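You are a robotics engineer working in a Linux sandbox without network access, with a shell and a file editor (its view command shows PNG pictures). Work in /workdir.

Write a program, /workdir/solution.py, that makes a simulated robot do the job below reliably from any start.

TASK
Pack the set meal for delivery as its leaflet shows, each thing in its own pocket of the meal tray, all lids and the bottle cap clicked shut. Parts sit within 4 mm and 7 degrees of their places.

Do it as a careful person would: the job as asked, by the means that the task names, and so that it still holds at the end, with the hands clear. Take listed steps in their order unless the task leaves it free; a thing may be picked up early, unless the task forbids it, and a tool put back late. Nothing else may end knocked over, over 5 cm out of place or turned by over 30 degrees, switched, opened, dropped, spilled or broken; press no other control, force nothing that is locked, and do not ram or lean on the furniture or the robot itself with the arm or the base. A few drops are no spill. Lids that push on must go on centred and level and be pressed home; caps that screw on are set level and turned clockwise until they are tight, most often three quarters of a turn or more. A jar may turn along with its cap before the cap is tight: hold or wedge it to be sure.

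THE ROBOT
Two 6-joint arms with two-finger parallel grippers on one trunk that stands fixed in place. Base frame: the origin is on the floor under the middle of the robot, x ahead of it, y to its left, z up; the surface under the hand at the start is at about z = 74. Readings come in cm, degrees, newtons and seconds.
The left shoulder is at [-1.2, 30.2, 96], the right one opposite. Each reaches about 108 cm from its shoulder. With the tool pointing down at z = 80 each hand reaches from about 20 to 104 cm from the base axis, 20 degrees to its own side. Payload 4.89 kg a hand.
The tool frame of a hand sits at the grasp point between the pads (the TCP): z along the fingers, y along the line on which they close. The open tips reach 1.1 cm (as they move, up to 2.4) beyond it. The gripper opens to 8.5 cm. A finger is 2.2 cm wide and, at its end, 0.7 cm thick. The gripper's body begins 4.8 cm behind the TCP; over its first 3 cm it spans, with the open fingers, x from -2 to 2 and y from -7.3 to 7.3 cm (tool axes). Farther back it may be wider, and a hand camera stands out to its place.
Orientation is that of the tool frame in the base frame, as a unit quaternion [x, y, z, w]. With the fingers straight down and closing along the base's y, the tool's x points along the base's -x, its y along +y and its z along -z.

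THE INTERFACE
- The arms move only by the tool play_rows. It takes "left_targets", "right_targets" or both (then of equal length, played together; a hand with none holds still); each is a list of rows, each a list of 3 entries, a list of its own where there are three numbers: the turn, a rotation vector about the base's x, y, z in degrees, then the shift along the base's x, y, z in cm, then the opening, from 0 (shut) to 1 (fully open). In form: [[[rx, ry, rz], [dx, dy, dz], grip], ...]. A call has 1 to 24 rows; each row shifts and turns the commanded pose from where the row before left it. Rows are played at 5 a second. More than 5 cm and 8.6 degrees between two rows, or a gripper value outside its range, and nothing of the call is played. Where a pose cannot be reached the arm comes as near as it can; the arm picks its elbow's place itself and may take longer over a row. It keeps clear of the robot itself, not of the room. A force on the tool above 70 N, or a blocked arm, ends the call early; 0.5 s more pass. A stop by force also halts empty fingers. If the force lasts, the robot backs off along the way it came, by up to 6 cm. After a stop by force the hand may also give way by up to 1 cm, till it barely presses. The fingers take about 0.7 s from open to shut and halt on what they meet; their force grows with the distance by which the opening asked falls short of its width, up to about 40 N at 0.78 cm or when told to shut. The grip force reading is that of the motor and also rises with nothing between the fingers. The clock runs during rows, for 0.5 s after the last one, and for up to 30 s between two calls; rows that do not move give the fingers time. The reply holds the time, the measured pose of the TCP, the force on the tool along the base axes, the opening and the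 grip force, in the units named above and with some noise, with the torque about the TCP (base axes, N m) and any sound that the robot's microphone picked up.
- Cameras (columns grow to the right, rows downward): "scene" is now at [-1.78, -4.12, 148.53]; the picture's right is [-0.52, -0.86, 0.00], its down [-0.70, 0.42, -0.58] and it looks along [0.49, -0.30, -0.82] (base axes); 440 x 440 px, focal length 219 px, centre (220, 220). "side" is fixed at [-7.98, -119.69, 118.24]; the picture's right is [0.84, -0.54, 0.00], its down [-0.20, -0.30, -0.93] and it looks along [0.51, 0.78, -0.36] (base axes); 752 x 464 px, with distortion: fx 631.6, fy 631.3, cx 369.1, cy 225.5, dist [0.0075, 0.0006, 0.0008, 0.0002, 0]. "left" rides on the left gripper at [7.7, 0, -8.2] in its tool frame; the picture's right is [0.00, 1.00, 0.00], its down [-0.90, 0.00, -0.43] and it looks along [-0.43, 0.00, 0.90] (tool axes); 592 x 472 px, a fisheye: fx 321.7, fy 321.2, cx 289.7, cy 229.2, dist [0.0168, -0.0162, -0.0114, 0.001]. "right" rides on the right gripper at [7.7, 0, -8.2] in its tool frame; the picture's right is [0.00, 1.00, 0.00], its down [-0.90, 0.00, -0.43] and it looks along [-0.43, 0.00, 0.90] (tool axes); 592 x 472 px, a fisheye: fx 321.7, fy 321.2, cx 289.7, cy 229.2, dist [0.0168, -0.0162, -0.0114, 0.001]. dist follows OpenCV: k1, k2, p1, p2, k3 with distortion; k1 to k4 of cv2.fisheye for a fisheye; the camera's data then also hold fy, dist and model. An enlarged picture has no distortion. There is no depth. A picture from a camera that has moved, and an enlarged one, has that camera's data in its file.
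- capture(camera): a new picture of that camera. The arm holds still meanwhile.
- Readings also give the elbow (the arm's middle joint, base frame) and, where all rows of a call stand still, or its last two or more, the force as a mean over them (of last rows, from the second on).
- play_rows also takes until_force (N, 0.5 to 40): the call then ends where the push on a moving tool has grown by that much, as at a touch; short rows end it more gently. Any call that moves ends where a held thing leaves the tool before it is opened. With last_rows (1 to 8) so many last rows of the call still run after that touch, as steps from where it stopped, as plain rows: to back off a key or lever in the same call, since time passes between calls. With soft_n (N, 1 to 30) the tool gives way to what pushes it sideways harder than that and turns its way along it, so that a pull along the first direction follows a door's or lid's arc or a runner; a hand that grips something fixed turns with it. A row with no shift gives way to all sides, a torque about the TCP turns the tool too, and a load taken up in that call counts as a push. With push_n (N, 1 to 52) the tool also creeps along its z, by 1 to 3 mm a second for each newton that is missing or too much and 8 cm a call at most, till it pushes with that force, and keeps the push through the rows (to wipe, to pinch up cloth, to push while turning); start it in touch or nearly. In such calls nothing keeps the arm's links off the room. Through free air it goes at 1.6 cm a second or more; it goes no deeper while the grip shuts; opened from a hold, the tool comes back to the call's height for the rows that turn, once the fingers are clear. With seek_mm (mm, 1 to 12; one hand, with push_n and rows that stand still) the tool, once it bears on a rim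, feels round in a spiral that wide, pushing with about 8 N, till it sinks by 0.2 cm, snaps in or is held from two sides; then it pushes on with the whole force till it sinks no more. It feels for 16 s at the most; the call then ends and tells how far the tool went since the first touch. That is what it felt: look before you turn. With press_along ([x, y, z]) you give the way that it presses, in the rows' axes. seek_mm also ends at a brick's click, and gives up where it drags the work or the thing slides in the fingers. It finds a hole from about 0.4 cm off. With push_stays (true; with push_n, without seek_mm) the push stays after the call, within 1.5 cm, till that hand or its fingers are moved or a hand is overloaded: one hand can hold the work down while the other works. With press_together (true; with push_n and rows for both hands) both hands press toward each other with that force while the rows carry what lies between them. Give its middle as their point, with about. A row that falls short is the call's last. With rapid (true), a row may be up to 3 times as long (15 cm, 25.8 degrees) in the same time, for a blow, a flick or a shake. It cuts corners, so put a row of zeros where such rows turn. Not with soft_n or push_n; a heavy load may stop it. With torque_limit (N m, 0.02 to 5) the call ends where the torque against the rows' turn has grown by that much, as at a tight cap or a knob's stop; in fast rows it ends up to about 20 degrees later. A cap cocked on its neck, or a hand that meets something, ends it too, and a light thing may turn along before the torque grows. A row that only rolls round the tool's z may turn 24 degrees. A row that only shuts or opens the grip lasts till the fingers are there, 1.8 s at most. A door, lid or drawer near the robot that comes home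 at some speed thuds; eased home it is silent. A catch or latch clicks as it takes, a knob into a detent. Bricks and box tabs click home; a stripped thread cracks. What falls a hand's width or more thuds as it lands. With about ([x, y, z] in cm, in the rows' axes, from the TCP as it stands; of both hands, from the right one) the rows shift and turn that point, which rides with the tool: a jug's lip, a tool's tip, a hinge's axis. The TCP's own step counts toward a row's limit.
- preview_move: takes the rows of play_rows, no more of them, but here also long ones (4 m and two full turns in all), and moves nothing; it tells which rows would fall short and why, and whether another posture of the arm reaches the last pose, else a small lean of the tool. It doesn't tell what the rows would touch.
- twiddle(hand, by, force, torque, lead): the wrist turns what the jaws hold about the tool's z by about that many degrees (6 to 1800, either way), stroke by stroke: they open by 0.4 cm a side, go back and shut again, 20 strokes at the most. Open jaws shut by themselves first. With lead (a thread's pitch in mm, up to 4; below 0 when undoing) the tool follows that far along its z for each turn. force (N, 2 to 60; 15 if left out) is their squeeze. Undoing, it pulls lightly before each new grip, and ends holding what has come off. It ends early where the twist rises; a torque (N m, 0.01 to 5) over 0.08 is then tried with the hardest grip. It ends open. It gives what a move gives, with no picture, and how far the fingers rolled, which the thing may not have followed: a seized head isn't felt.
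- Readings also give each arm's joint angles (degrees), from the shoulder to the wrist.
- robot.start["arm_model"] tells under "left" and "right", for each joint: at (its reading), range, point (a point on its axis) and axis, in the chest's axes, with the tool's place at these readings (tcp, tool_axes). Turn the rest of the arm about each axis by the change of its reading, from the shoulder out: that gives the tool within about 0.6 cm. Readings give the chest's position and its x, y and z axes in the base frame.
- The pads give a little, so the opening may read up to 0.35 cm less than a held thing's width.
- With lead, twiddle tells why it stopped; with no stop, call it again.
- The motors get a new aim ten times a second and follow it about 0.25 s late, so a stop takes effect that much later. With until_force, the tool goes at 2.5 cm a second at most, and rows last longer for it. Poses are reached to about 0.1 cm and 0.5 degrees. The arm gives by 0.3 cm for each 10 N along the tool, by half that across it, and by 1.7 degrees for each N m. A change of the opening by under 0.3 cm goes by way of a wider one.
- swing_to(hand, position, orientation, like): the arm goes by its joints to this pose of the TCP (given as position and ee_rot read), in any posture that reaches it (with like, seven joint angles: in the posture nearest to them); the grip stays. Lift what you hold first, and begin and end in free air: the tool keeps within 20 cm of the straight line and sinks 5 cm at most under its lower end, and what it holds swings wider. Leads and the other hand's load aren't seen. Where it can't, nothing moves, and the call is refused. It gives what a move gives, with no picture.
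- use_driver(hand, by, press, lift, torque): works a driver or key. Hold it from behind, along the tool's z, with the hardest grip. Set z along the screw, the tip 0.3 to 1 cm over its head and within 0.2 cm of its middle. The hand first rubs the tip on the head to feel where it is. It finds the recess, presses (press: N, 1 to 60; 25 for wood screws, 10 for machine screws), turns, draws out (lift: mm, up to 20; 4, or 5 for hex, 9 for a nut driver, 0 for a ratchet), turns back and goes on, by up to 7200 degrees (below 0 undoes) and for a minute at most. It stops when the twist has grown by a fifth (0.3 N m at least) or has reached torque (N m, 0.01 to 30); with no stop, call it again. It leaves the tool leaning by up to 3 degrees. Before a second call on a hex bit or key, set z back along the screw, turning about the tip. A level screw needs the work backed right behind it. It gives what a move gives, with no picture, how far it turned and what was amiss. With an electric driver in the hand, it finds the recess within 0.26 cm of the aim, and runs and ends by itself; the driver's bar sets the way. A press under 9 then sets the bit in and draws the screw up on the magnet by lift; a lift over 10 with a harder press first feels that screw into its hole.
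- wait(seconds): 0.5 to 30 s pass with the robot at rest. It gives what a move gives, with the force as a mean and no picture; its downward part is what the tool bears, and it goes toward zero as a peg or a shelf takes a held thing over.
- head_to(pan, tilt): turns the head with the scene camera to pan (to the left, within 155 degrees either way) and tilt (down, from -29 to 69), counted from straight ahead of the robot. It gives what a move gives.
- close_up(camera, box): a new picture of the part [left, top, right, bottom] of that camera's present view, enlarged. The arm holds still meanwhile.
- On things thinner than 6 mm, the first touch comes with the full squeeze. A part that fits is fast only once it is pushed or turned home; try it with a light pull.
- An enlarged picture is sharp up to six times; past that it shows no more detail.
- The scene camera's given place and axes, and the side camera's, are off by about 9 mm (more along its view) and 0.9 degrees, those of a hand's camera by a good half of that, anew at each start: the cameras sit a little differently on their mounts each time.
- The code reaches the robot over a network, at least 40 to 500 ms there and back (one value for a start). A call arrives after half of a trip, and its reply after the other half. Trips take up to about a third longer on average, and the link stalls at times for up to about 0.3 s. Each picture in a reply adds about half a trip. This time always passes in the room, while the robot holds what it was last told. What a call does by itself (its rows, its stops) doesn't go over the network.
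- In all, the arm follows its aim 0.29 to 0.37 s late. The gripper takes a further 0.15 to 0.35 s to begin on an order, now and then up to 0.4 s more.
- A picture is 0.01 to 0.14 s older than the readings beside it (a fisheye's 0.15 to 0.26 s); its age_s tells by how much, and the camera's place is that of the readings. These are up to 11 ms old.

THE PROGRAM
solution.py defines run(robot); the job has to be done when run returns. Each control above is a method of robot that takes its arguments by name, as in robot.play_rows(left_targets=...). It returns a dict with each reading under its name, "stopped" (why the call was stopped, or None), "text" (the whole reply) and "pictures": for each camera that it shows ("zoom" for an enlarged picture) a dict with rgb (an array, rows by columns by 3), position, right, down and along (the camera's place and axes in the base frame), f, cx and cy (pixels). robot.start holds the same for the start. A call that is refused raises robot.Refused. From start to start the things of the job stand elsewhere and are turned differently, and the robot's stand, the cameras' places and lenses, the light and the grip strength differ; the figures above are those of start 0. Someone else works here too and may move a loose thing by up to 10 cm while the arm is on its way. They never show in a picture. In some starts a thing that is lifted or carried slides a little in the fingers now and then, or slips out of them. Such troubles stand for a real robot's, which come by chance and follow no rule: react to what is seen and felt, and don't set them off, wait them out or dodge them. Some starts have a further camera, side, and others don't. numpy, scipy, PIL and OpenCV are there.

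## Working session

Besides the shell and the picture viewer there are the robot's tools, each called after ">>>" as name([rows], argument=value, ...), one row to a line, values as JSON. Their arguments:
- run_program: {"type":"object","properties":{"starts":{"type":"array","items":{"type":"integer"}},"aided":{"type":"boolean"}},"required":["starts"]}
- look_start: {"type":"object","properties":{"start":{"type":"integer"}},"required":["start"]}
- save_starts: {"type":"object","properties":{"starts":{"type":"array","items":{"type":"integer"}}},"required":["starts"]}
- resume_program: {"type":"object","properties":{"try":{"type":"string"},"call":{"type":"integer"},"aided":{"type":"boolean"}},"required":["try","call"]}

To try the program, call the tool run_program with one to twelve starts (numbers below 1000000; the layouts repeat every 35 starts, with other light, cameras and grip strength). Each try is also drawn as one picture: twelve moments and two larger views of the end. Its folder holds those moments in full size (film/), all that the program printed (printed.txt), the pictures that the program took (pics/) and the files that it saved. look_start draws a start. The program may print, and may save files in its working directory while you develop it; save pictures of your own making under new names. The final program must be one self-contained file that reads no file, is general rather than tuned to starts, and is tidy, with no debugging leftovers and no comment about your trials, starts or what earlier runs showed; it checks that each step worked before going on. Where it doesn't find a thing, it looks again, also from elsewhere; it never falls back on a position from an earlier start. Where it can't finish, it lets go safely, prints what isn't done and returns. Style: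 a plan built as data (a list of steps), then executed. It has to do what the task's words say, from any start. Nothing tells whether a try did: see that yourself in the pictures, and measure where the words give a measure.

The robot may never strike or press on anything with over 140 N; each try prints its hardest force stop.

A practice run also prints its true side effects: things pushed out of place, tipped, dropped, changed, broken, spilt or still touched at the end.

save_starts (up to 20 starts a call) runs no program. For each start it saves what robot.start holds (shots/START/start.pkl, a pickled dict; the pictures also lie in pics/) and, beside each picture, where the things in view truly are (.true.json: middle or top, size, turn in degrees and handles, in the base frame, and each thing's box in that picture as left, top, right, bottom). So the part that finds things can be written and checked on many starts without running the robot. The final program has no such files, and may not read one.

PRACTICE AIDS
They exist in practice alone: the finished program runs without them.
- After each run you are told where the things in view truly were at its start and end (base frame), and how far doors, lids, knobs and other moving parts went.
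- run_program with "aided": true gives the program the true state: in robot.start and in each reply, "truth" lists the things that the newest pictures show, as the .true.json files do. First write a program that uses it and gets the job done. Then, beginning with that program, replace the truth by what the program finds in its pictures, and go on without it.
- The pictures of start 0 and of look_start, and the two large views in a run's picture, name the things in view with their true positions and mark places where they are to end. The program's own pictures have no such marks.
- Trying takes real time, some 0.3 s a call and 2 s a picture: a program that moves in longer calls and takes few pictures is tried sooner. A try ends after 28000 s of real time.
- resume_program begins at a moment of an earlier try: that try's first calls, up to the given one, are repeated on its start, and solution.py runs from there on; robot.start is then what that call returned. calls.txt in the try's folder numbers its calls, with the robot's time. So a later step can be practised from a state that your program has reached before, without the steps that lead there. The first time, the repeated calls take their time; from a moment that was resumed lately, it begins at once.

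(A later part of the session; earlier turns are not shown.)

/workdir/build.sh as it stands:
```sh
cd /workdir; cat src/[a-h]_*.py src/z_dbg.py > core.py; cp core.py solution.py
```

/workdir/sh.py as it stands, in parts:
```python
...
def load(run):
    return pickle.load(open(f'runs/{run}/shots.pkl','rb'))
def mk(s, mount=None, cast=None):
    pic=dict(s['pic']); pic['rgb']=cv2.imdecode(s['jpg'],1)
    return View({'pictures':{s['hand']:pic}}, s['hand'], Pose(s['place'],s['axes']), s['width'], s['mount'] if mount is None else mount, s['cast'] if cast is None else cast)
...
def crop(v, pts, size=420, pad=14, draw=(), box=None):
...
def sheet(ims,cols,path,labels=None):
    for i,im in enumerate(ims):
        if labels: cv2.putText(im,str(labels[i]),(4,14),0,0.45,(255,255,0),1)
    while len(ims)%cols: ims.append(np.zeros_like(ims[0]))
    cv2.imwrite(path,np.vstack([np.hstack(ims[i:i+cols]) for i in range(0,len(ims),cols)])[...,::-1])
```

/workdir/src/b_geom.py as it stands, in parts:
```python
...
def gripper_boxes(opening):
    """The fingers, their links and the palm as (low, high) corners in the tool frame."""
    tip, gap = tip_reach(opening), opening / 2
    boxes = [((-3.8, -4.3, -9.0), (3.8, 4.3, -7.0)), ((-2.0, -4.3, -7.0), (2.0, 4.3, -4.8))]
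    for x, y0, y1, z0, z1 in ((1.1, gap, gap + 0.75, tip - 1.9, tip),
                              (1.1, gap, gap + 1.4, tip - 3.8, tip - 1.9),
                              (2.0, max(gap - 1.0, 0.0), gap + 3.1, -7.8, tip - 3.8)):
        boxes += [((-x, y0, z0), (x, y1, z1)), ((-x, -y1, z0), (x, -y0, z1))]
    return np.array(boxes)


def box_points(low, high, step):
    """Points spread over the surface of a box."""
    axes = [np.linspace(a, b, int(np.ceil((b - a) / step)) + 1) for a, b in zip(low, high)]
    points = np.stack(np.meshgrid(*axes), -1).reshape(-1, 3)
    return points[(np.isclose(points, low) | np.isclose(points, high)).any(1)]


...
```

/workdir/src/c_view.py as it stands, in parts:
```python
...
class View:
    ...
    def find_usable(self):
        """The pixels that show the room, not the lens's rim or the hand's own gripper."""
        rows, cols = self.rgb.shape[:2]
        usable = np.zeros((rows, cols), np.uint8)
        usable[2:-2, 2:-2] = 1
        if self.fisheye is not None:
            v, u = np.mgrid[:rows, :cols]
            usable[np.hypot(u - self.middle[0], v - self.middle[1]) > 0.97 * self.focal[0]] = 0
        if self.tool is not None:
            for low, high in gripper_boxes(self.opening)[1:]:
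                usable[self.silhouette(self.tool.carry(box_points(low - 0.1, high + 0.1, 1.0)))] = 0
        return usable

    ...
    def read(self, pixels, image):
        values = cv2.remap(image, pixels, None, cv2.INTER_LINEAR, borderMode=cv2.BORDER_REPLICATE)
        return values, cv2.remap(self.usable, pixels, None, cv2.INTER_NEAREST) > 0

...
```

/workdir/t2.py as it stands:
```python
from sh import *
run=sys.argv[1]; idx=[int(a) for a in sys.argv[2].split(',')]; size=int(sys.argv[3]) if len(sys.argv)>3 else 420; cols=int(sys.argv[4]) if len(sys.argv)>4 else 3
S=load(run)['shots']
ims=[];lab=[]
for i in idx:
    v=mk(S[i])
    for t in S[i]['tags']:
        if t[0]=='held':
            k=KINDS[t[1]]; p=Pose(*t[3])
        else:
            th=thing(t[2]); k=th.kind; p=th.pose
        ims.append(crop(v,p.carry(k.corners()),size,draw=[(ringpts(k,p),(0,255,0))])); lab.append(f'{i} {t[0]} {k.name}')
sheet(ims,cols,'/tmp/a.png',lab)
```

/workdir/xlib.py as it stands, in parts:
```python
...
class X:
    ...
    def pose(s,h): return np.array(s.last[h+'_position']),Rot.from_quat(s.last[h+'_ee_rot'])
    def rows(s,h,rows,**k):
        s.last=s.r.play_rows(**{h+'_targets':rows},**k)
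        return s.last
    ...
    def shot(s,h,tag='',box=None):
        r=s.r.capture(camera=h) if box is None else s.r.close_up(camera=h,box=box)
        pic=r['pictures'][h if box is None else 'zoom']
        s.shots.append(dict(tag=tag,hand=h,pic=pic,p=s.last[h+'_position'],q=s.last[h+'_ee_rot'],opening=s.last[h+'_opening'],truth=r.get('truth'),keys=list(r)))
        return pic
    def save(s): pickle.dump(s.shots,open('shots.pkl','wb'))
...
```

View /tmp/b.png

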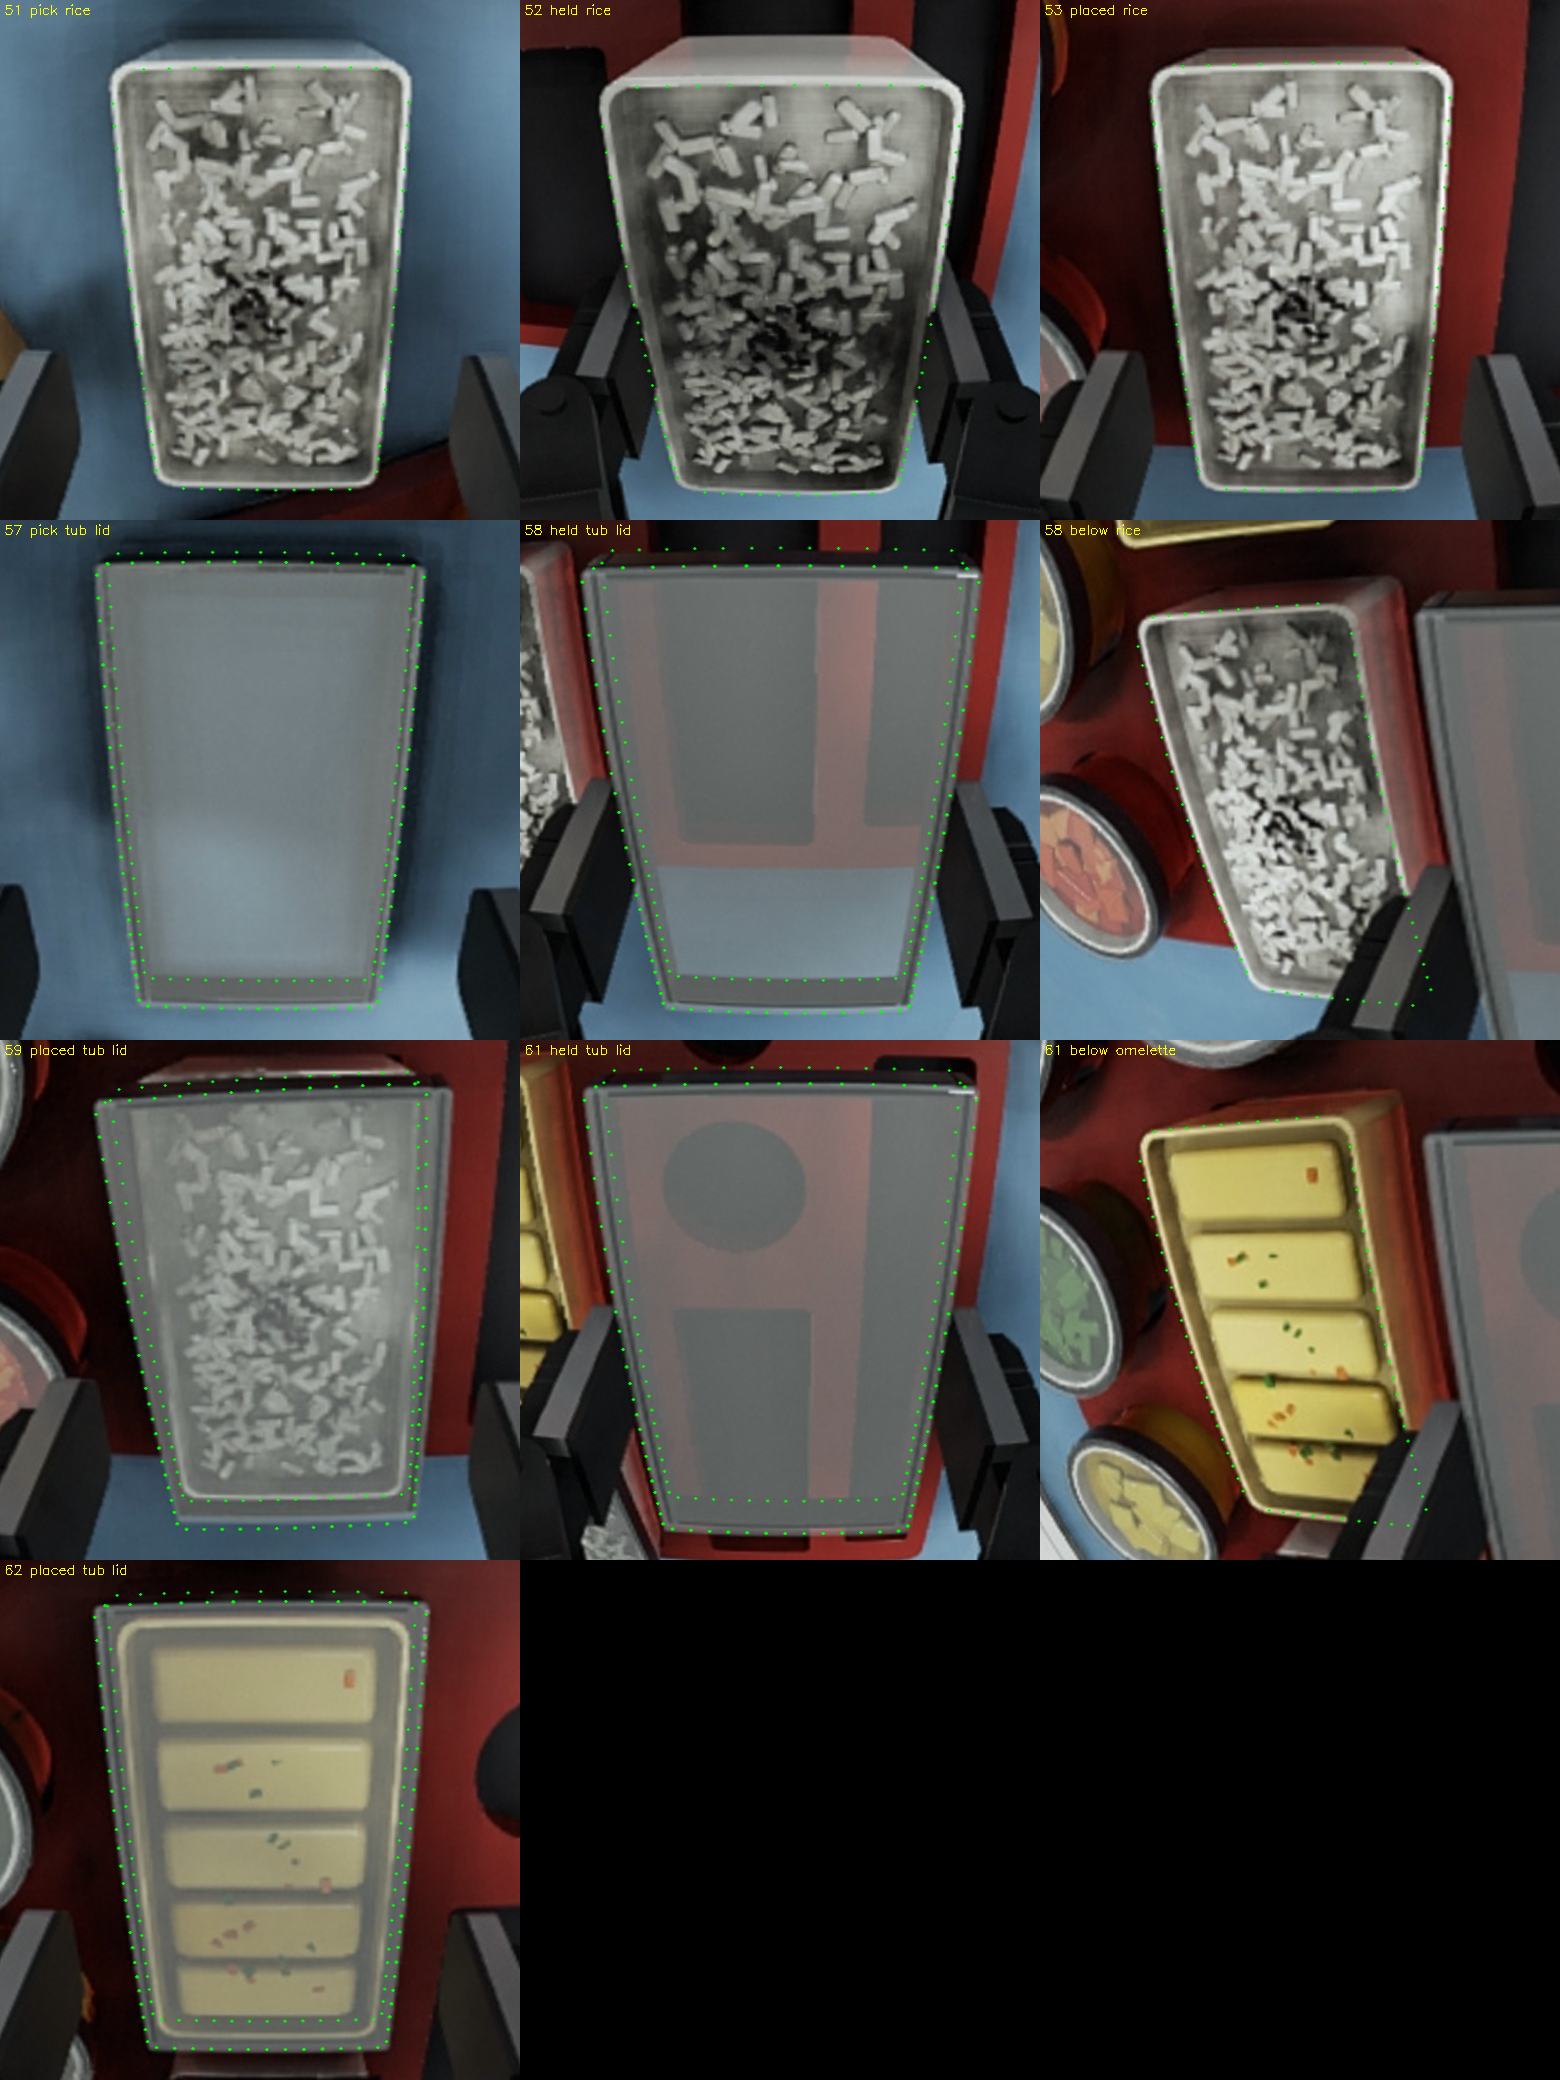

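View /tmp/a.png

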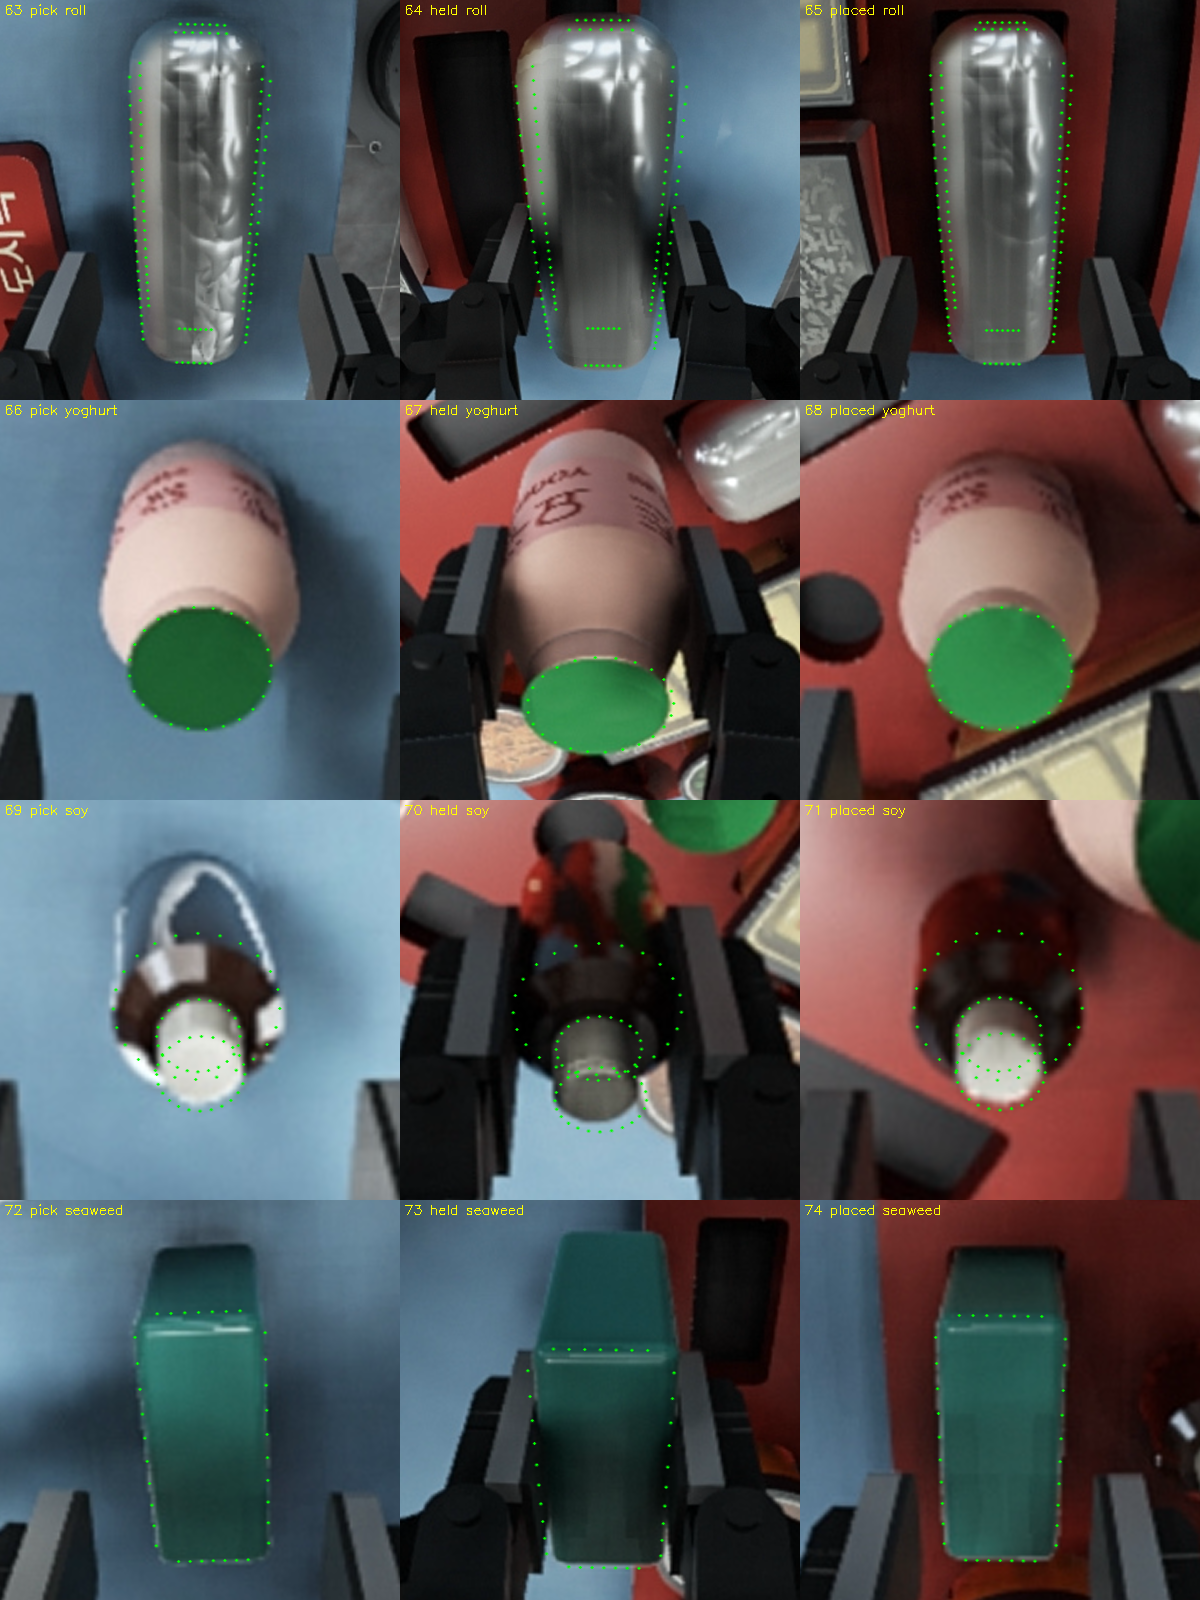

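```bash
cd /workdir && sed -n '1,3p;75,100p' runs/012_start1/calls.txt | cut -c1-260; ls runs/012_start1/pics | head -5; ls runs/012_start1/pics | wc -l; du -sh runs/012_start1; df -h /workdir | tail -1; cat xlib.py | head -40
```

```text
1 4.2 s play_rows
2 8.1 s play_rows
3 12.6 s play_rows
75 166.8 s capture
76 169.6 s play_rows
77 169.7 s capture
78 170.8 s play_rows
79 171.9 s play_rows
80 173.0 s play_rows
81 174.1 s play_rows
82 176.4 s play_rows
83 177.5 s play_rows
84 178.6 s play_rows
85 179.7 s play_rows
86 180.8 s play_rows
87 182.7 s play_rows
88 184.2 s play_rows
89 187.1 s play_rows
90 187.1 s capture
91 188.5 s play_rows
92 189.6 s play_rows
93 190.7 s play_rows
94 191.8 s play_rows
95 192.9 s play_rows
96 195.3 s play_rows
97 196.6 s play_rows
98 198.1 s play_rows
99 198.1 s capture
100 201.1 s play_rows
000_left.json
000_left.png
000_right.json
000_right.png
000_scene.json
178
46M	runs/012_start1
/dev/vda        252G  1.8G   80G   3% /
import numpy as np, pickle, time
from scipy.spatial.transform import Rotation as Rot
def down(yaw,lean=0):
    return (Rot.from_euler('z',yaw,degrees=True)*Rot.from_quat([0,1,0,0])*Rot.from_euler('y',lean,degrees=True))
class X:
    def __init__(s,robot):
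        s.r=robot; s.last=robot.start; s.g={'left':1,'right':1}; s.shots=[]
    def pose(s,h): return np.array(s.last[h+'_position']),Rot.from_quat(s.last[h+'_ee_rot'])
    def rows(s,h,rows,**k):
        s.last=s.r.play_rows(**{h+'_targets':rows},**k)
        return s.last
    def go(s,h,p,R=None,g=None,step=4.5,**k):
        p0,R0=s.pose(h)
        if g is not None: s.g[h]=g
        d=np.array(p,float)-p0; w=np.zeros(3) if R is None else (R*R0.inv()).as_rotvec(degrees=True)
        n=int(max(1,np.ceil(np.linalg.norm(d)/step),np.ceil(np.linalg.norm(w)/8)))
        left=n
        while left>0:
            m=min(24,left); left-=m
            r=s.rows(h,[[(w/n).tolist(),(d/n).tolist(),s.g[h]]]*m,**k)
            if r['stopped']: break
        return r
    def grip(s,h,g):
        s.g[h]=g
        return s.rows(h,[[[0,0,0],[0,0,0],g]])
    def show(s,h,tag=''):
        r=s.last
        print(tag,'t',r['time_s'],'p',r[h+'_position'],'F',r[h+'_wrist_force'],'T',r[h+'_wrist_torque'],'open',r[h+'_opening'],'ff',r[h+'_finger_force'],'stopped',r['stopped'],[l for l in r['text'].split('\n') if not l.startswith(('left','right','chest','head','time_s'))])
    def shot(s,h,tag='',box=None):
        r=s.r.capture(camera=h) if box is None else s.r.close_up(camera=h,box=box)
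        pic=r['pictures'][h if box is None else 'zoom']
        s.shots.append(dict(tag=tag,hand=h,pic=pic,p=s.last[h+'_position'],q=s.last[h+'_ee_rot'],opening=s.last[h+'_opening'],truth=r.get('truth'),keys=list(r)))
        return pic
    def save(s): pickle.dump(s.shots,open('shots.pkl','wb'))
    def fine(s,h,p,R=None,tol=0.05):
        s.go(h,p,R)
        for i in range(4):
            e=np.array(p)-s.pose(h)[0]
            if np.hypot(*e[:2])<tol and abs(e[2])<0.1: break
            s.go(h,p,R)
```

```bash
cd /workdir && python t2.py 012_start1 75,79,80,81,82,83,84 400 4 && grep -n "" runs/012_start1/calls.txt | awk -F'[ :]+' '{print}' | sed -n '345,375p' | cut -c1-200
```

```text
345:345 554.1 s play_rows
346:346 555.4 s play_rows
347:347 556.9 s play_rows
348:348 557.0 s capture
349:349 562.6 s play_rows
350:350 563.5 s play_rows
351:351 563.6 s capture
352:352 564.8 s play_rows
353:353 565.9 s play_rows
354:354 567.0 s play_rows
355:355 568.1 s play_rows
356:356 570.4 s play_rows
357:357 571.5 s play_rows
358:358 572.5 s play_rows
359:359 573.6 s play_rows
360:360 574.7 s play_rows
361:361 576.6 s play_rows
362:362 577.9 s play_rows
363:363 583.6 s play_rows
364:364 584.7 s play_rows
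365:365 584.8 s capture
366:366 586.4 s play_rows
367:367 587.5 s play_rows
368:368 588.5 s play_rows
369:369 589.6 s play_rows
370:370 590.7 s play_rows
371:371 592.7 s play_rows
372:372 595.1 s play_rows
373:373 612.4 s play_rows
374:374 614.6 s play_rows
375:375 616.1 s play_rows
```

View /tmp/a.png

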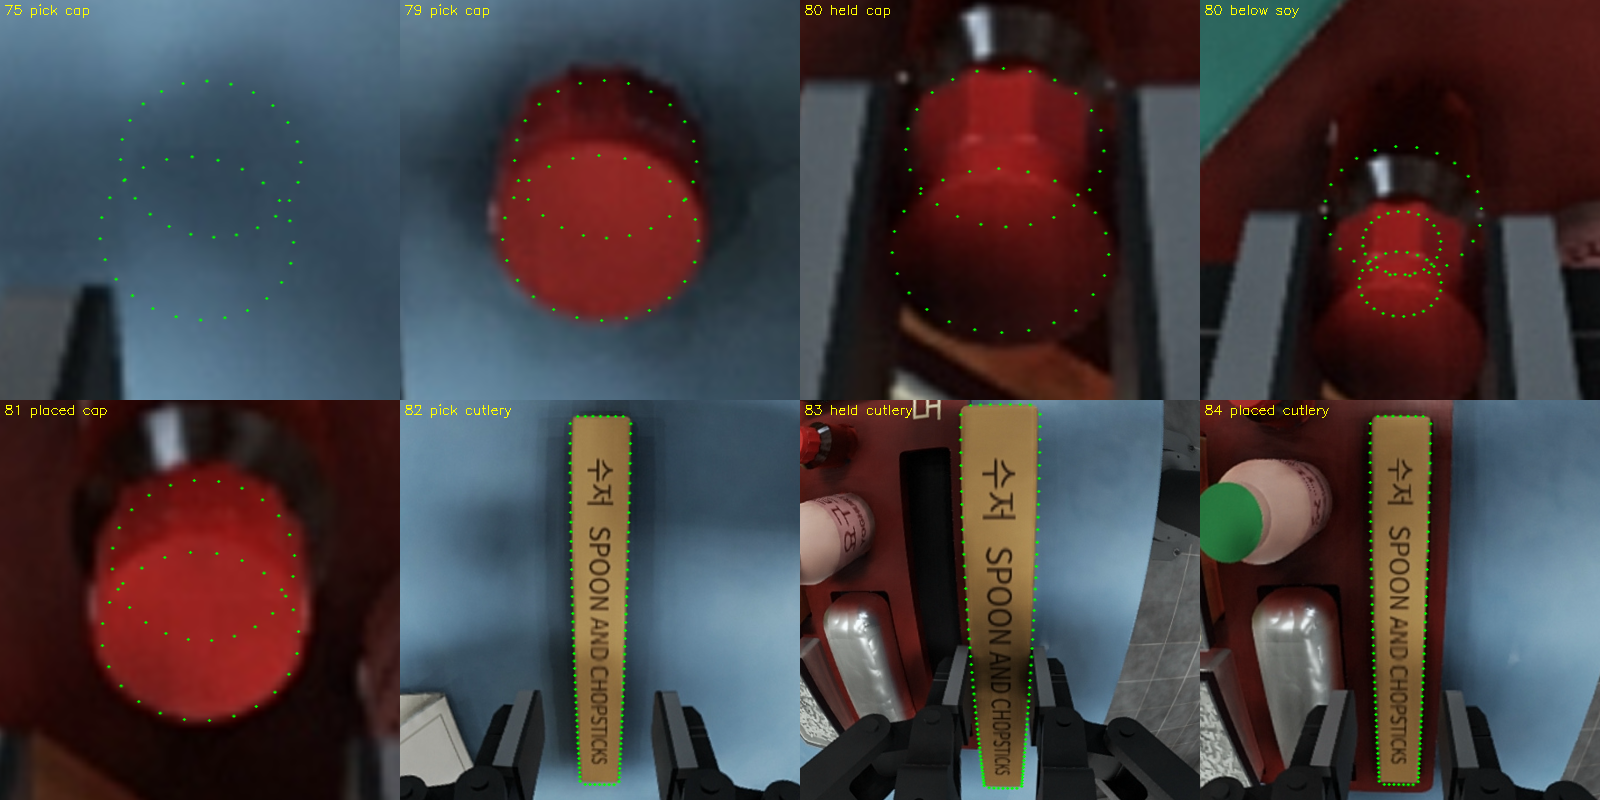

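```bash
cd /workdir && cat > solution.py <<'E'
import sys; sys.path.insert(0,'/workdir')
import numpy as np, pickle
from xlib import *
np.set_printoptions(precision=3,suppress=True,linewidth=200)
def run(robot):
    x=X(robot); h='right'; x.g[h]=0.0
    p0,R0=x.pose(h); out=[]
    def rep(tag):
        p,R=x.pose(h); out.append(f"{tag:28s} {p-p0} {(R*R0.inv()).as_rotvec(degrees=True)} t {x.last['time_s']} {x.last[h+'_joint angles']}")
    x.shot(h,'hover')
    x.shot(h,'hoverzoom',[170,150,410,410])
    Z=[0,0,0]
    def row(d,w=Z,n=1,still=0,**k): x.rows(h,[[list(w),list(d),0.0]]*n+[[Z,Z,0.0]]*still,**k)
    for i in range(3): row(Z); rep('still')
    row([0,0,1.0]); rep('up 1')
    for i in range(2): row(Z); rep('still')
    for s in (0.03,0.03,0.03,0.03,0.03,0.03,-0.03,-0.03,-0.03,-0.03,-0.03,-0.03,-0.03,-0.03,-0.03):
        row([s,0,0]); rep(f'x {s}')
    for s in (0.03,0.03,0.03,0.03,0.03,0.03,-0.03,-0.03,-0.03,-0.03,-0.03,-0.03,-0.03,-0.03,-0.03):
        row([0,s,0]); rep(f'y {s}')
    for s in (0.1,0.1,0.1,0.1,-0.1,-0.1,-0.1,-0.1):
        row(Z,[0,0,s]); rep(f'yaw {s}')
    for i in range(3):
        row([0,0,1.0],still=1); rep('up 1')
        row([0,0,-0.25],n=4,still=1); rep('down 1')
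    for i in range(4):
        row([0,0,0.25]); rep('up .25')
    for i in range(4):
        row([0,0,-0.25]); rep('down .25')
    x.save(); open('log.txt','w').write('\n'.join(out)+'\n')
E
```

```text
(no output)
```

>>> resume_program(try="012_start1", call=370, aided=true)

```text
start 1: the program ran to its end; ended at 653 s after 60 calls; force stops 0; side effects: none; picture: runs/013_start1/film.png
truly, at the start (base frame, cm): meal tray middle [62.9, 5.8, 74.8], turned -89.0 degrees; kimchi cup middle [55.7, 38.3, 75.9], turned -65.0 degrees; pickled radish cup middle [46.9, 28.6, 75.9], turned -57.0 degrees; spinach cup middle [65.2, 37.8, 75.9], turned -94.0 degrees; braised bean cup middle [44.6, 9.4, 75.9], turned 39.0 degrees; carrot salad cup middle [47.2, 38.7, 75.9], turned -94.0 degrees; rice tub middle [67.7, -17.7, 75.9], turned 66.0 degrees; rolled omelette tub middle [45.4, -22.1, 75.9], turned -102.0 degrees; foil rice roll middle [45.2, -8.0, 75.9], turned -92.0 degrees; yoghurt drink middle [88.0, 45.1, 77.7], turned -88.0 degrees; soy sauce bottle middle [43.2, 46.1, 76.5], turned 162.0 degrees; seaweed packet middle [50.8, -36.5, 76.2], turned -31.0 degrees; cutlery box middle [76.5, -25.8, 75.1], turned 90.0 degrees; round lid middle [69.7, 29.2, 74.5], turned -118.0 degrees; round lid middle [79.9, 32.6, 74.5], turned -27.0 degrees; round lid middle [76.0, 45.4, 74.5], turned 118.0 degrees
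truly, at the end (base frame, cm): meal tray middle [63.1, 5.9, 74.8], turned -89.0 degrees; kimchi cup middle [72.0, 17.0, 76.3], turned -84.0 degrees; pickled radish cup middle [72.1, 9.7, 76.3], turned -76.0 degrees; spinach cup middle [72.0, 2.6, 76.3], turned -123.0 degrees; braised bean cup middle [72.2, -4.7, 76.3], turned 31.0 degrees; carrot salad cup middle [64.6, -5.8, 76.3], turned -133.0 degrees; rice tub middle [64.1, 15.0, 76.9], turned 91.0 degrees; rolled omelette tub middle [64.3, 3.2, 76.3], turned -89.0 degrees; foil rice roll middle [45.2, -8.0, 75.9], turned -92.0 degrees; yoghurt drink middle [88.0, 45.1, 77.7], turned -88.0 degrees; soy sauce bottle middle [43.2, 46.1, 76.5], turned 162.0 degrees; seaweed packet middle [50.8, -36.5, 76.2], turned -31.0 degrees; cutlery box middle [76.5, -25.8, 75.1], turned 90.0 degrees; round lid middle [72.0, 2.6, 77.9], turned -139.0 degrees; round lid middle [79.9, 32.0, 74.5], turned -27.0 degrees; round lid middle [72.0, -4.6, 78.4], turned 78.0 degrees
```

```bash
cd /workdir && cat runs/013_start1/log.txt | cut -c1-150
```

```text
still                        [0. 0. 0.] [0. 0. 0.] t 598.8 [34.5, 53.7, 0.0, 59.9, 113.5, 89.3, -57.5]
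still                        [0.   0.01 0.  ] [0. 0. 0.] t 599.7 [34.5, 53.7, 0.0, 59.9, 113.5, 89.3, -57.5]
still                        [0.   0.01 0.  ] [0. 0. 0.] t 600.6 [34.5, 53.7, 0.0, 59.9, 113.5, 89.3, -57.5]
up 1                         [-0.18  0.    0.48] [-0.003  0.162  0.001] t 601.5 [34.6, 53.1, 0.0, 60.2, 113.2, 89.2, -57.4]
still                        [-0.19 -0.01  0.49] [-0.003  0.162  0.001] t 602.4 [34.6, 53.1, 0.0, 60.2, 113.2, 89.2, -57.4]
still                        [-0.19 -0.01  0.49] [-0.003  0.162  0.001] t 603.2 [34.6, 53.1, 0.0, 60.2, 113.2, 89.2, -57.4]
x 0.03                       [-0.19 -0.01  0.49] [-0.003  0.162  0.001] t 604.1 [34.6, 53.1, 0.0, 60.2, 113.2, 89.2, -57.4]
x 0.03                       [-0.08  0.    0.53] [-0.003  0.162  0.001] t 605.0 [34.6, 53.2, 0.0, 59.9, 113.1, 89.2, -57.4]
x 0.03                       [-0.09  0.    0.52] [-0.003  0.162  0.001] t 605.9 [34.6, 53.2, 0.0, 60.0, 113.1, 89.2, -57.4]
x 0.03                       [-0.09  0.    0.52] [-0.003  0.162  0.001] t 606.8 [34.6, 53.2, 0.0, 60.0, 113.1, 89.2, -57.4]
x 0.03                       [0.   0.01 0.39] [-0.003  0.162  0.001] t 607.7 [34.5, 53.4, 0.0, 59.8, 113.1, 89.2, -57.5]
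x 0.03                       [0.   0.02 0.41] [-0.003  0.162  0.001] t 608.6 [34.5, 53.4, 0.0, 59.8, 113.1, 89.2, -57.5]
x -0.03                      [-0.01  0.02  0.41] [-0.003  0.162  0.001] t 609.5 [34.5, 53.4, 0.0, 59.8, 113.1, 89.2, -57.5]
x -0.03                      [-0.01  0.02  0.41] [-0.003  0.162  0.001] t 610.4 [34.5, 53.4, 0.0, 59.8, 113.1, 89.2, -57.5]
x -0.03                      [-0.12  0.02  0.53] [-0.003  0.162  0.001] t 611.3 [34.6, 53.2, 0.0, 60.0, 113.1, 89.2, -57.4]
x -0.03                      [-0.12  0.01  0.52] [-0.003  0.162  0.001] t 612.2 [34.6, 53.2, 0.0, 60.0, 113.1, 89.2, -57.4]
x -0.03                      [-0.12  0.01  0.52] [-0.003  0.162  0.001] t 613.1 [34.6, 53.2, 0.0, 60.0, 113.1, 89.2, -57.4]
x -0.03                      [-0.1  -0.01  0.42] [-0.003  0.162  0.001] t 614.0 [34.6, 53.2, 0.0, 60.0, 113.2, 89.2, -57.4]
x -0.03                      [-0.22  0.12  0.42] [-0.003  0.162  0.001] t 614.9 [34.7, 53.2, 0.0, 60.0, 113.2, 89.2, -57.3]
x -0.03                      [-0.22  0.12  0.42] [-0.003  0.162  0.001] t 615.8 [34.7, 53.2, 0.0, 60.0, 113.2, 89.2, -57.3]
x -0.03                      [-0.22  0.12  0.42] [-0.003  0.162  0.001] t 616.7 [34.7, 53.2, 0.0, 60.0, 113.2, 89.2, -57.3]
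y 0.03                       [-0.22  0.12  0.42] [-0.003  0.162  0.001] t 617.5 [34.7, 53.2, 0.0, 60.0, 113.2, 89.2, -57.3]
y 0.03                       [-0.22  0.12  0.42] [-0.003  0.162  0.001] t 618.4 [34.7, 53.2, 0.0, 60.0, 113.2, 89.2, -57.3]
y 0.03                       [-0.22  0.12  0.42] [-0.003  0.162  0.001] t 619.3 [34.7, 53.2, 0.0, 60.0, 113.2, 89.2, -57.3]
y 0.03                       [-0.22  0.12  0.42] [-0.003  0.162  0.001] t 620.2 [34.7, 53.2, 0.0, 60.0, 113.2, 89.2, -57.3]
y 0.03                       [-0.22  0.12  0.42] [-0.003  0.162  0.001] t 621.1 [34.7, 53.2, 0.0, 60.0, 113.2, 89.2, -57.3]
y 0.03                       [-0.22  0.23  0.42] [-0.003  0.162  0.001] t 622.0 [34.7, 53.3, 0.0, 59.8, 113.1, 89.2, -57.3]
y -0.03                      [-0.22  0.23  0.42] [-0.003  0.162  0.001] t 622.9 [34.7, 53.3, 0.0, 59.9, 113.1, 89.2, -57.3]
y -0.03                      [-0.22  0.23  0.42] [-0.003  0.162  0.001] t 623.8 [34.7, 53.3, 0.0, 59.9, 113.1, 89.2, -57.3]
y -0.03                      [-0.22  0.23  0.42] [-0.003  0.162  0.001] t 624.7 [34.7, 53.3, 0.0, 59.9, 113.1, 89.2, -57.3]
y -0.03                      [-0.22  0.09  0.42] [-0.003  0.162  0.001] t 625.6 [34.7, 53.2, 0.0, 60.0, 113.2, 89.2, -57.3]
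y -0.03                      [-0.22  0.1   0.41] [-0.003  0.162  0.001] t 626.5 [34.7, 53.2, 0.0, 60.0, 113.2, 89.2, -57.3]
y -0.03                      [-0.23  0.1   0.41] [-0.003  0.162  0.001] t 627.4 [34.7, 53.2, 0.0, 60.0, 113.2, 89.2, -57.3]
y -0.03                      [-0.21  0.01  0.53] [-0.003  0.162  0.001] t 628.3 [34.6, 53.1, 0.0, 60.2, 113.2, 89.2, -57.4]
y -0.03                      [-0.21  0.01  0.53] [-0.003  0.162  0.001] t 629.2 [34.6, 53.1, 0.0, 60.2, 113.2, 89.2, -57.4]
y -0.03                      [-0.21  0.01  0.54] [-0.003  0.162  0.001] t 630.1 [34.6, 53.1, 0.0, 60.2, 113.2, 89.2, -57.4]
yaw 0.1                      [-0.21 -0.11  0.42] [-0.003  0.162  0.001] t 631.0 [34.6, 53.0, 0.0, 60.4, 113.3, 89.2, -57.4]
yaw 0.1                      [-0.21 -0.11  0.42] [-0.003  0.162  0.001] t 631.9 [34.6, 53.0, 0.0, 60.4, 113.3, 89.2, -57.4]
yaw 0.1                      [-0.22 -0.11  0.42] [0.082 0.08  0.569] t 632.8 [34.6, 53.0, 0.0, 60.4, 113.3, 89.2, -58.0]
yaw 0.1                      [-0.22 -0.11  0.42] [0.082 0.08  0.569] t 633.7 [34.6, 53.0, 0.0, 60.4, 113.3, 89.2, -57.9]
yaw -0.1                     [-0.22 -0.11  0.42] [0.082 0.08  0.569] t 634.6 [34.6, 53.0, 0.0, 60.4, 113.3, 89.2, -57.9]
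yaw -0.1                     [-0.22 -0.11  0.42] [0.082 0.08  0.569] t 635.5 [34.6, 53.0, 0.0, 60.4, 113.3, 89.2, -57.9]
yaw -0.1                     [-0.22 -0.11  0.42] [-0.003  0.162  0.001] t 636.4 [34.6, 53.0, 0.0, 60.4, 113.3, 89.2, -57.4]
yaw -0.1                     [-0.22 -0.11  0.42] [-0.003  0.162  0.001] t 637.2 [34.6, 53.0, 0.0, 60.4, 113.3, 89.2, -57.4]
up 1                         [-0.3  -0.08  1.36] [-0.003  0.162  0.001] t 638.3 [34.6, 52.3, 0.0, 60.3, 112.5, 89.2, -57.4]
down 1                       [-0.23 -0.08  0.45] [-0.003  0.162  0.001] t 640.0 [34.6, 53.0, 0.0, 60.4, 113.3, 89.2, -57.4]
up 1                         [-0.21 -0.09  1.37] [-0.003  0.162  0.001] t 641.1 [34.6, 52.4, 0.0, 60.1, 112.4, 89.2, -57.4]
down 1                       [-0.12 -0.03  0.43] [-0.003  0.162  0.001] t 642.8 [34.6, 53.2, 0.0, 60.1, 113.2, 89.2, -57.4]
up 1                         [-0.14 -0.03  1.39] [-0.003  0.162  0.001] t 643.9 [34.6, 52.6, 0.0, 59.8, 112.3, 89.2, -57.4]
down 1                       [-0.21 -0.17  0.44] [-0.003  0.162  0.001] t 645.6 [34.5, 53.0, 0.0, 60.5, 113.4, 89.2, -57.5]
up .25                       [-0.22 -0.06  0.69] [-0.003  0.162  0.001] t 646.7 [34.6, 52.9, 0.0, 60.2, 113.1, 89.2, -57.4]
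up .25                       [-0.21 -0.06  0.88] [-0.003  0.162  0.001] t 647.6 [34.6, 52.8, 0.0, 60.2, 112.9, 89.2, -57.4]
up .25                       [-0.22 -0.03  1.19] [-0.003  0.162  0.001] t 648.5 [34.6, 52.6, 0.0, 60.0, 112.6, 89.2, -57.4]
up .25                       [-0.22 -0.05  1.42] [-0.003  0.162  0.001] t 649.4 [34.6, 52.5, 0.0, 59.9, 112.3, 89.2, -57.4]
down .25                     [-0.31 -0.06  1.2 ] [-0.003  0.162  0.001] t 650.3 [34.6, 52.5, 0.0, 60.2, 112.6, 89.2, -57.4]
down .25                     [-0.24 -0.03  1.02] [-0.003  0.162  0.001] t 651.2 [34.6, 52.7, 0.0, 60.1, 112.7, 89.2, -57.4]
down .25                     [-0.22 -0.05  0.72] [-0.003  0.162  0.001] t 652.1 [34.6, 52.9, 0.0, 60.2, 113.0, 89.2, -57.4]
down .25                     [-0.23 -0.06  0.48] [-0.003  0.162  0.001] t 653.0 [34.6, 53.0, 0.0, 60.3, 113.2, 89.2, -57.4]
```

```bash
cd /workdir && python -c "
import pickle,cv2,numpy as np
S=pickle.load(open('runs/013_start1/shots.pkl','rb'))
for s in S: print(s['tag'],s['pic']['rgb'].shape,{k:v for k,v in s['pic'].items() if k!='rgb'},s['opening'])
a,b=[s['pic']['rgb'] for s in S]
h=max(a.shape[0],b.shape[0]); p=lambda x:np.pad(x,((0,h-x.shape[0]),(0,0),(0,0)))
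cv2.imwrite('/tmp/a.png',np.hstack([p(a),p(b)])[...,::-1])
"
```

```text
hover (472, 592, 3) {'position': array([64.52,  7.08, 89.33]), 'right': array([-0.9993, -0.0347,  0.0084]), 'down': array([-0.0275,  0.8977,  0.4397]), 'along': array([-0.0228,  0.4392, -0.8981]), 'f': 321.7, 'cx': 289.7, 'cy': 229.2, 'fy': 321.2, 'dist': array([ 0.0168, -0.0162, -0.0114,  0.001 ]), 'model': 'fisheye', 'age_s': 0.254} 0.0
hoverzoom (592, 592, 3) {'position': array([64.52,  7.08, 89.33]), 'right': array([-0.9993, -0.0347,  0.0084]), 'down': array([-0.0275,  0.8977,  0.4397]), 'along': array([-0.0228,  0.4392, -0.8981]), 'f': 637.6, 'cx': 295.1, 'cy': 167.9, 'age_s': 0.226} 0.0
```

View /tmp/a.png

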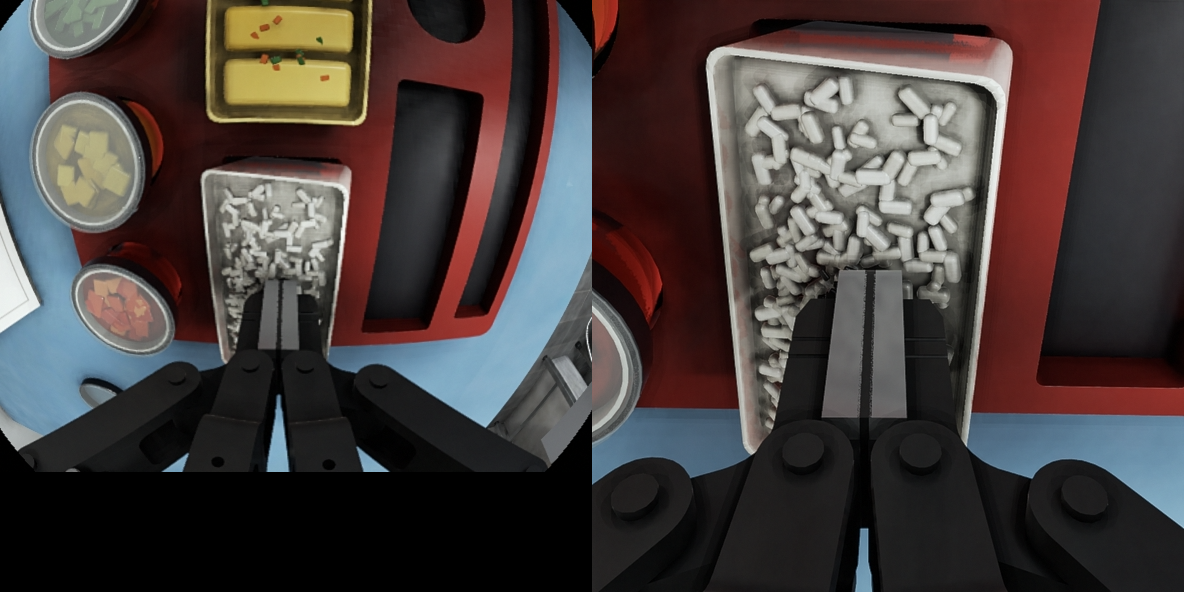

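```bash
cd /workdir && cat > t3.py <<'E'
from sh import *
S=load('012_start1')['shots']
ims=[];idx=[80,70,67,22,58,5]
for i in idx:
    v=mk(S[i]); im=np.ascontiguousarray(v.picture['rgb']); im=(255*(im/255.)**0.55).astype(np.uint8)
    e=cv2.morphologyEx(v.usable,cv2.MORPH_GRADIENT,np.ones((2,2)))>0; im[e]=(0,255,0)
    ims.append(np.ascontiguousarray(im[230:]))
sheet(ims,2,'/tmp/a.png',[f"{i} {S[i]['width']}" for i in idx])
E
python t3.py
```

```text
(no output)
```

View /tmp/a.png

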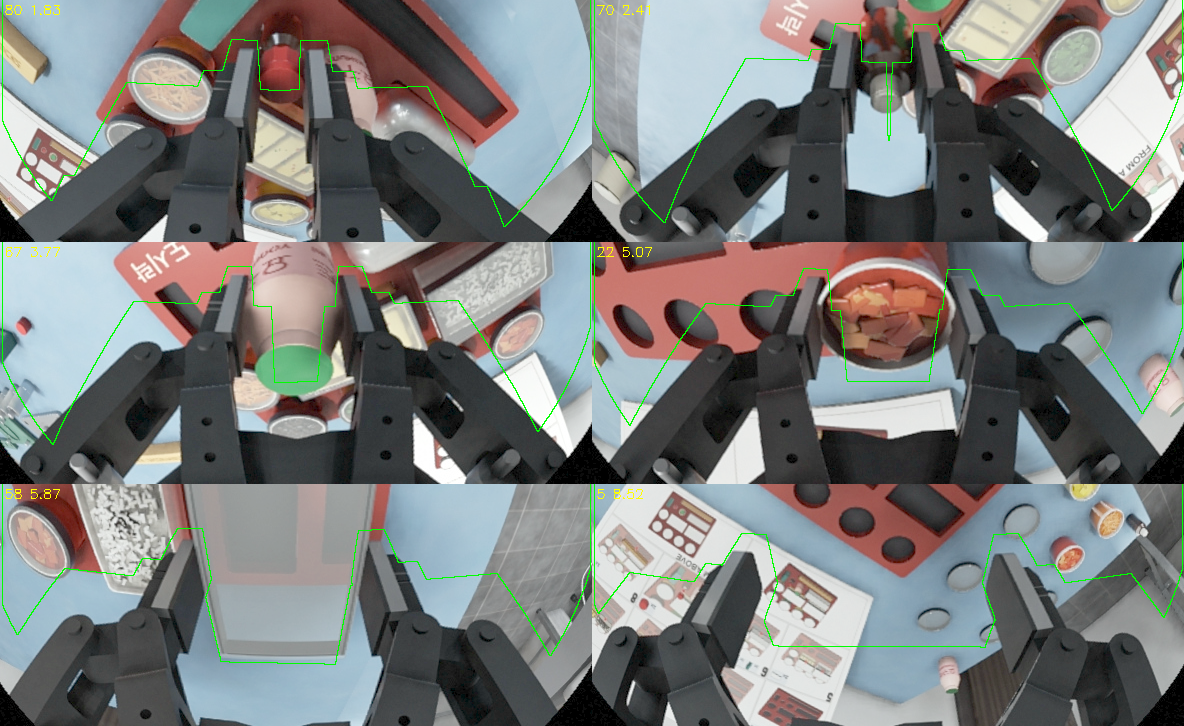

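```bash
cd /workdir && python - <<'E'
p='src/b_geom.py'
s=open(p).read()
s=s.replace("((-2.0, -4.3, -7.0), (2.0, 4.3, -4.8))]","((-2.0, -2.5, -7.0), (2.0, 2.5, -4.8))]")
s=s.replace("""                              (2.0, max(gap - 1.0, 0.0), gap + 3.1, -7.8, tip - 3.8)):""","""                              (1.6, gap, gap + 2.4, tip - 5.0, tip - 3.8),
                              (2.0, 0.75 * gap, gap + 3.3, -7.8, tip - 5.0)):""")
open(p,'w').write(s)
p='src/c_view.py'
s=open(p).read()
s=s.replace("box_points(low - 0.1, high + 0.1, 1.0)","box_points(low - 0.05, high + 0.05, 1.0)")
open(p,'w').write(s)
E
sh build.sh; sed -i 's/22,58,5\]/22,58,20]/' t3.py; python t3.py
```

```text
(no output)
```

View /tmp/a.png

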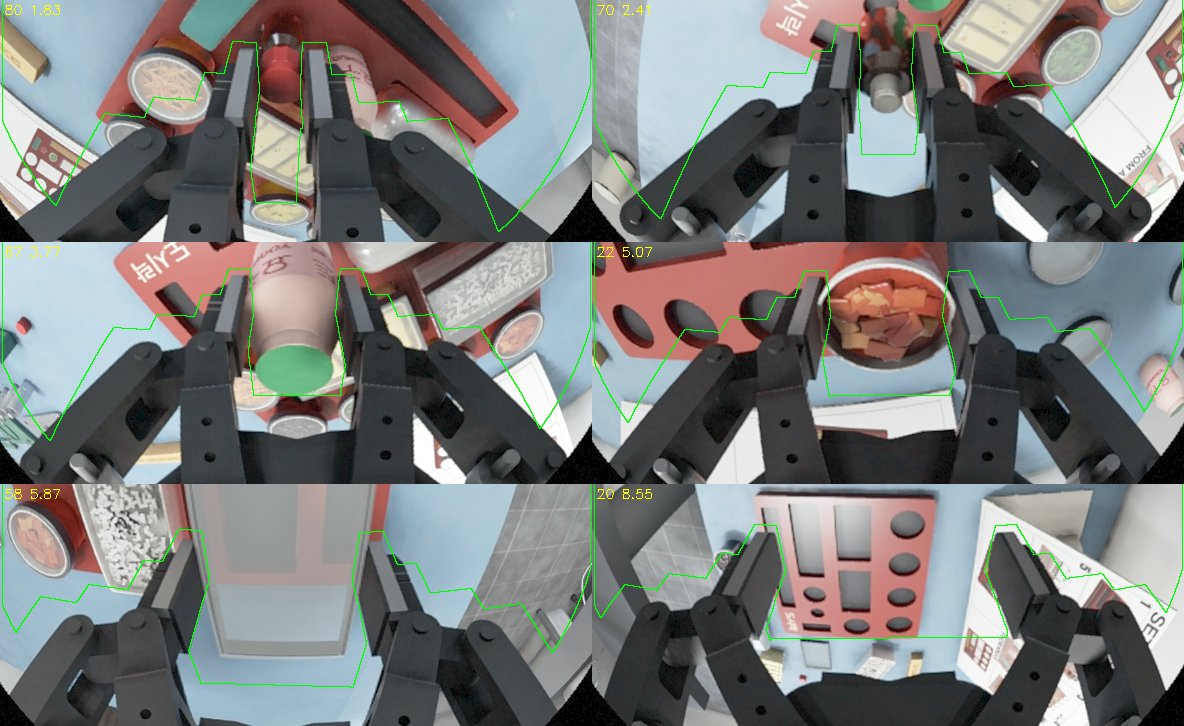

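```bash
cd /workdir && cat > t4.py <<'E'
# profiles across an outline: mean colour along normals for near / side / far sectors
from sh import *
import matplotlib
E
python -c "import matplotlib" 2>&1; cat > t5.py <<'E'
from sh import *
# big crops without overlay, with gamma
run=sys.argv[1]; S=load(run)['shots']; ims=[];lab=[]
for a in sys.argv[2:]:
    i,*box=[int(x) for x in a.split(',')]
    v=mk(S[i]); ims.append(crop(v,np.zeros((1,3)),(520,390),box=box)); lab.append(a)
sheet(ims,3,'/tmp/a.png',lab)
E
python t5.py 012_start1 58,170,160,250,220 58,320,160,400,220 58,200,360,280,420 62,185,130,265,190 62,300,130,380,190 62,220,310,300,370 37,250,212,330,272 37,210,250,290,310 37,250,295,330,355 38,250,180,330,240 38,228,215,308,275 38,250,245,330,305
```

```text
Traceback (most recent call last):
  File "<string>", line 1, in <module>
    import matplotlib
ModuleNotFoundError: No module named 'matplotlib'
```

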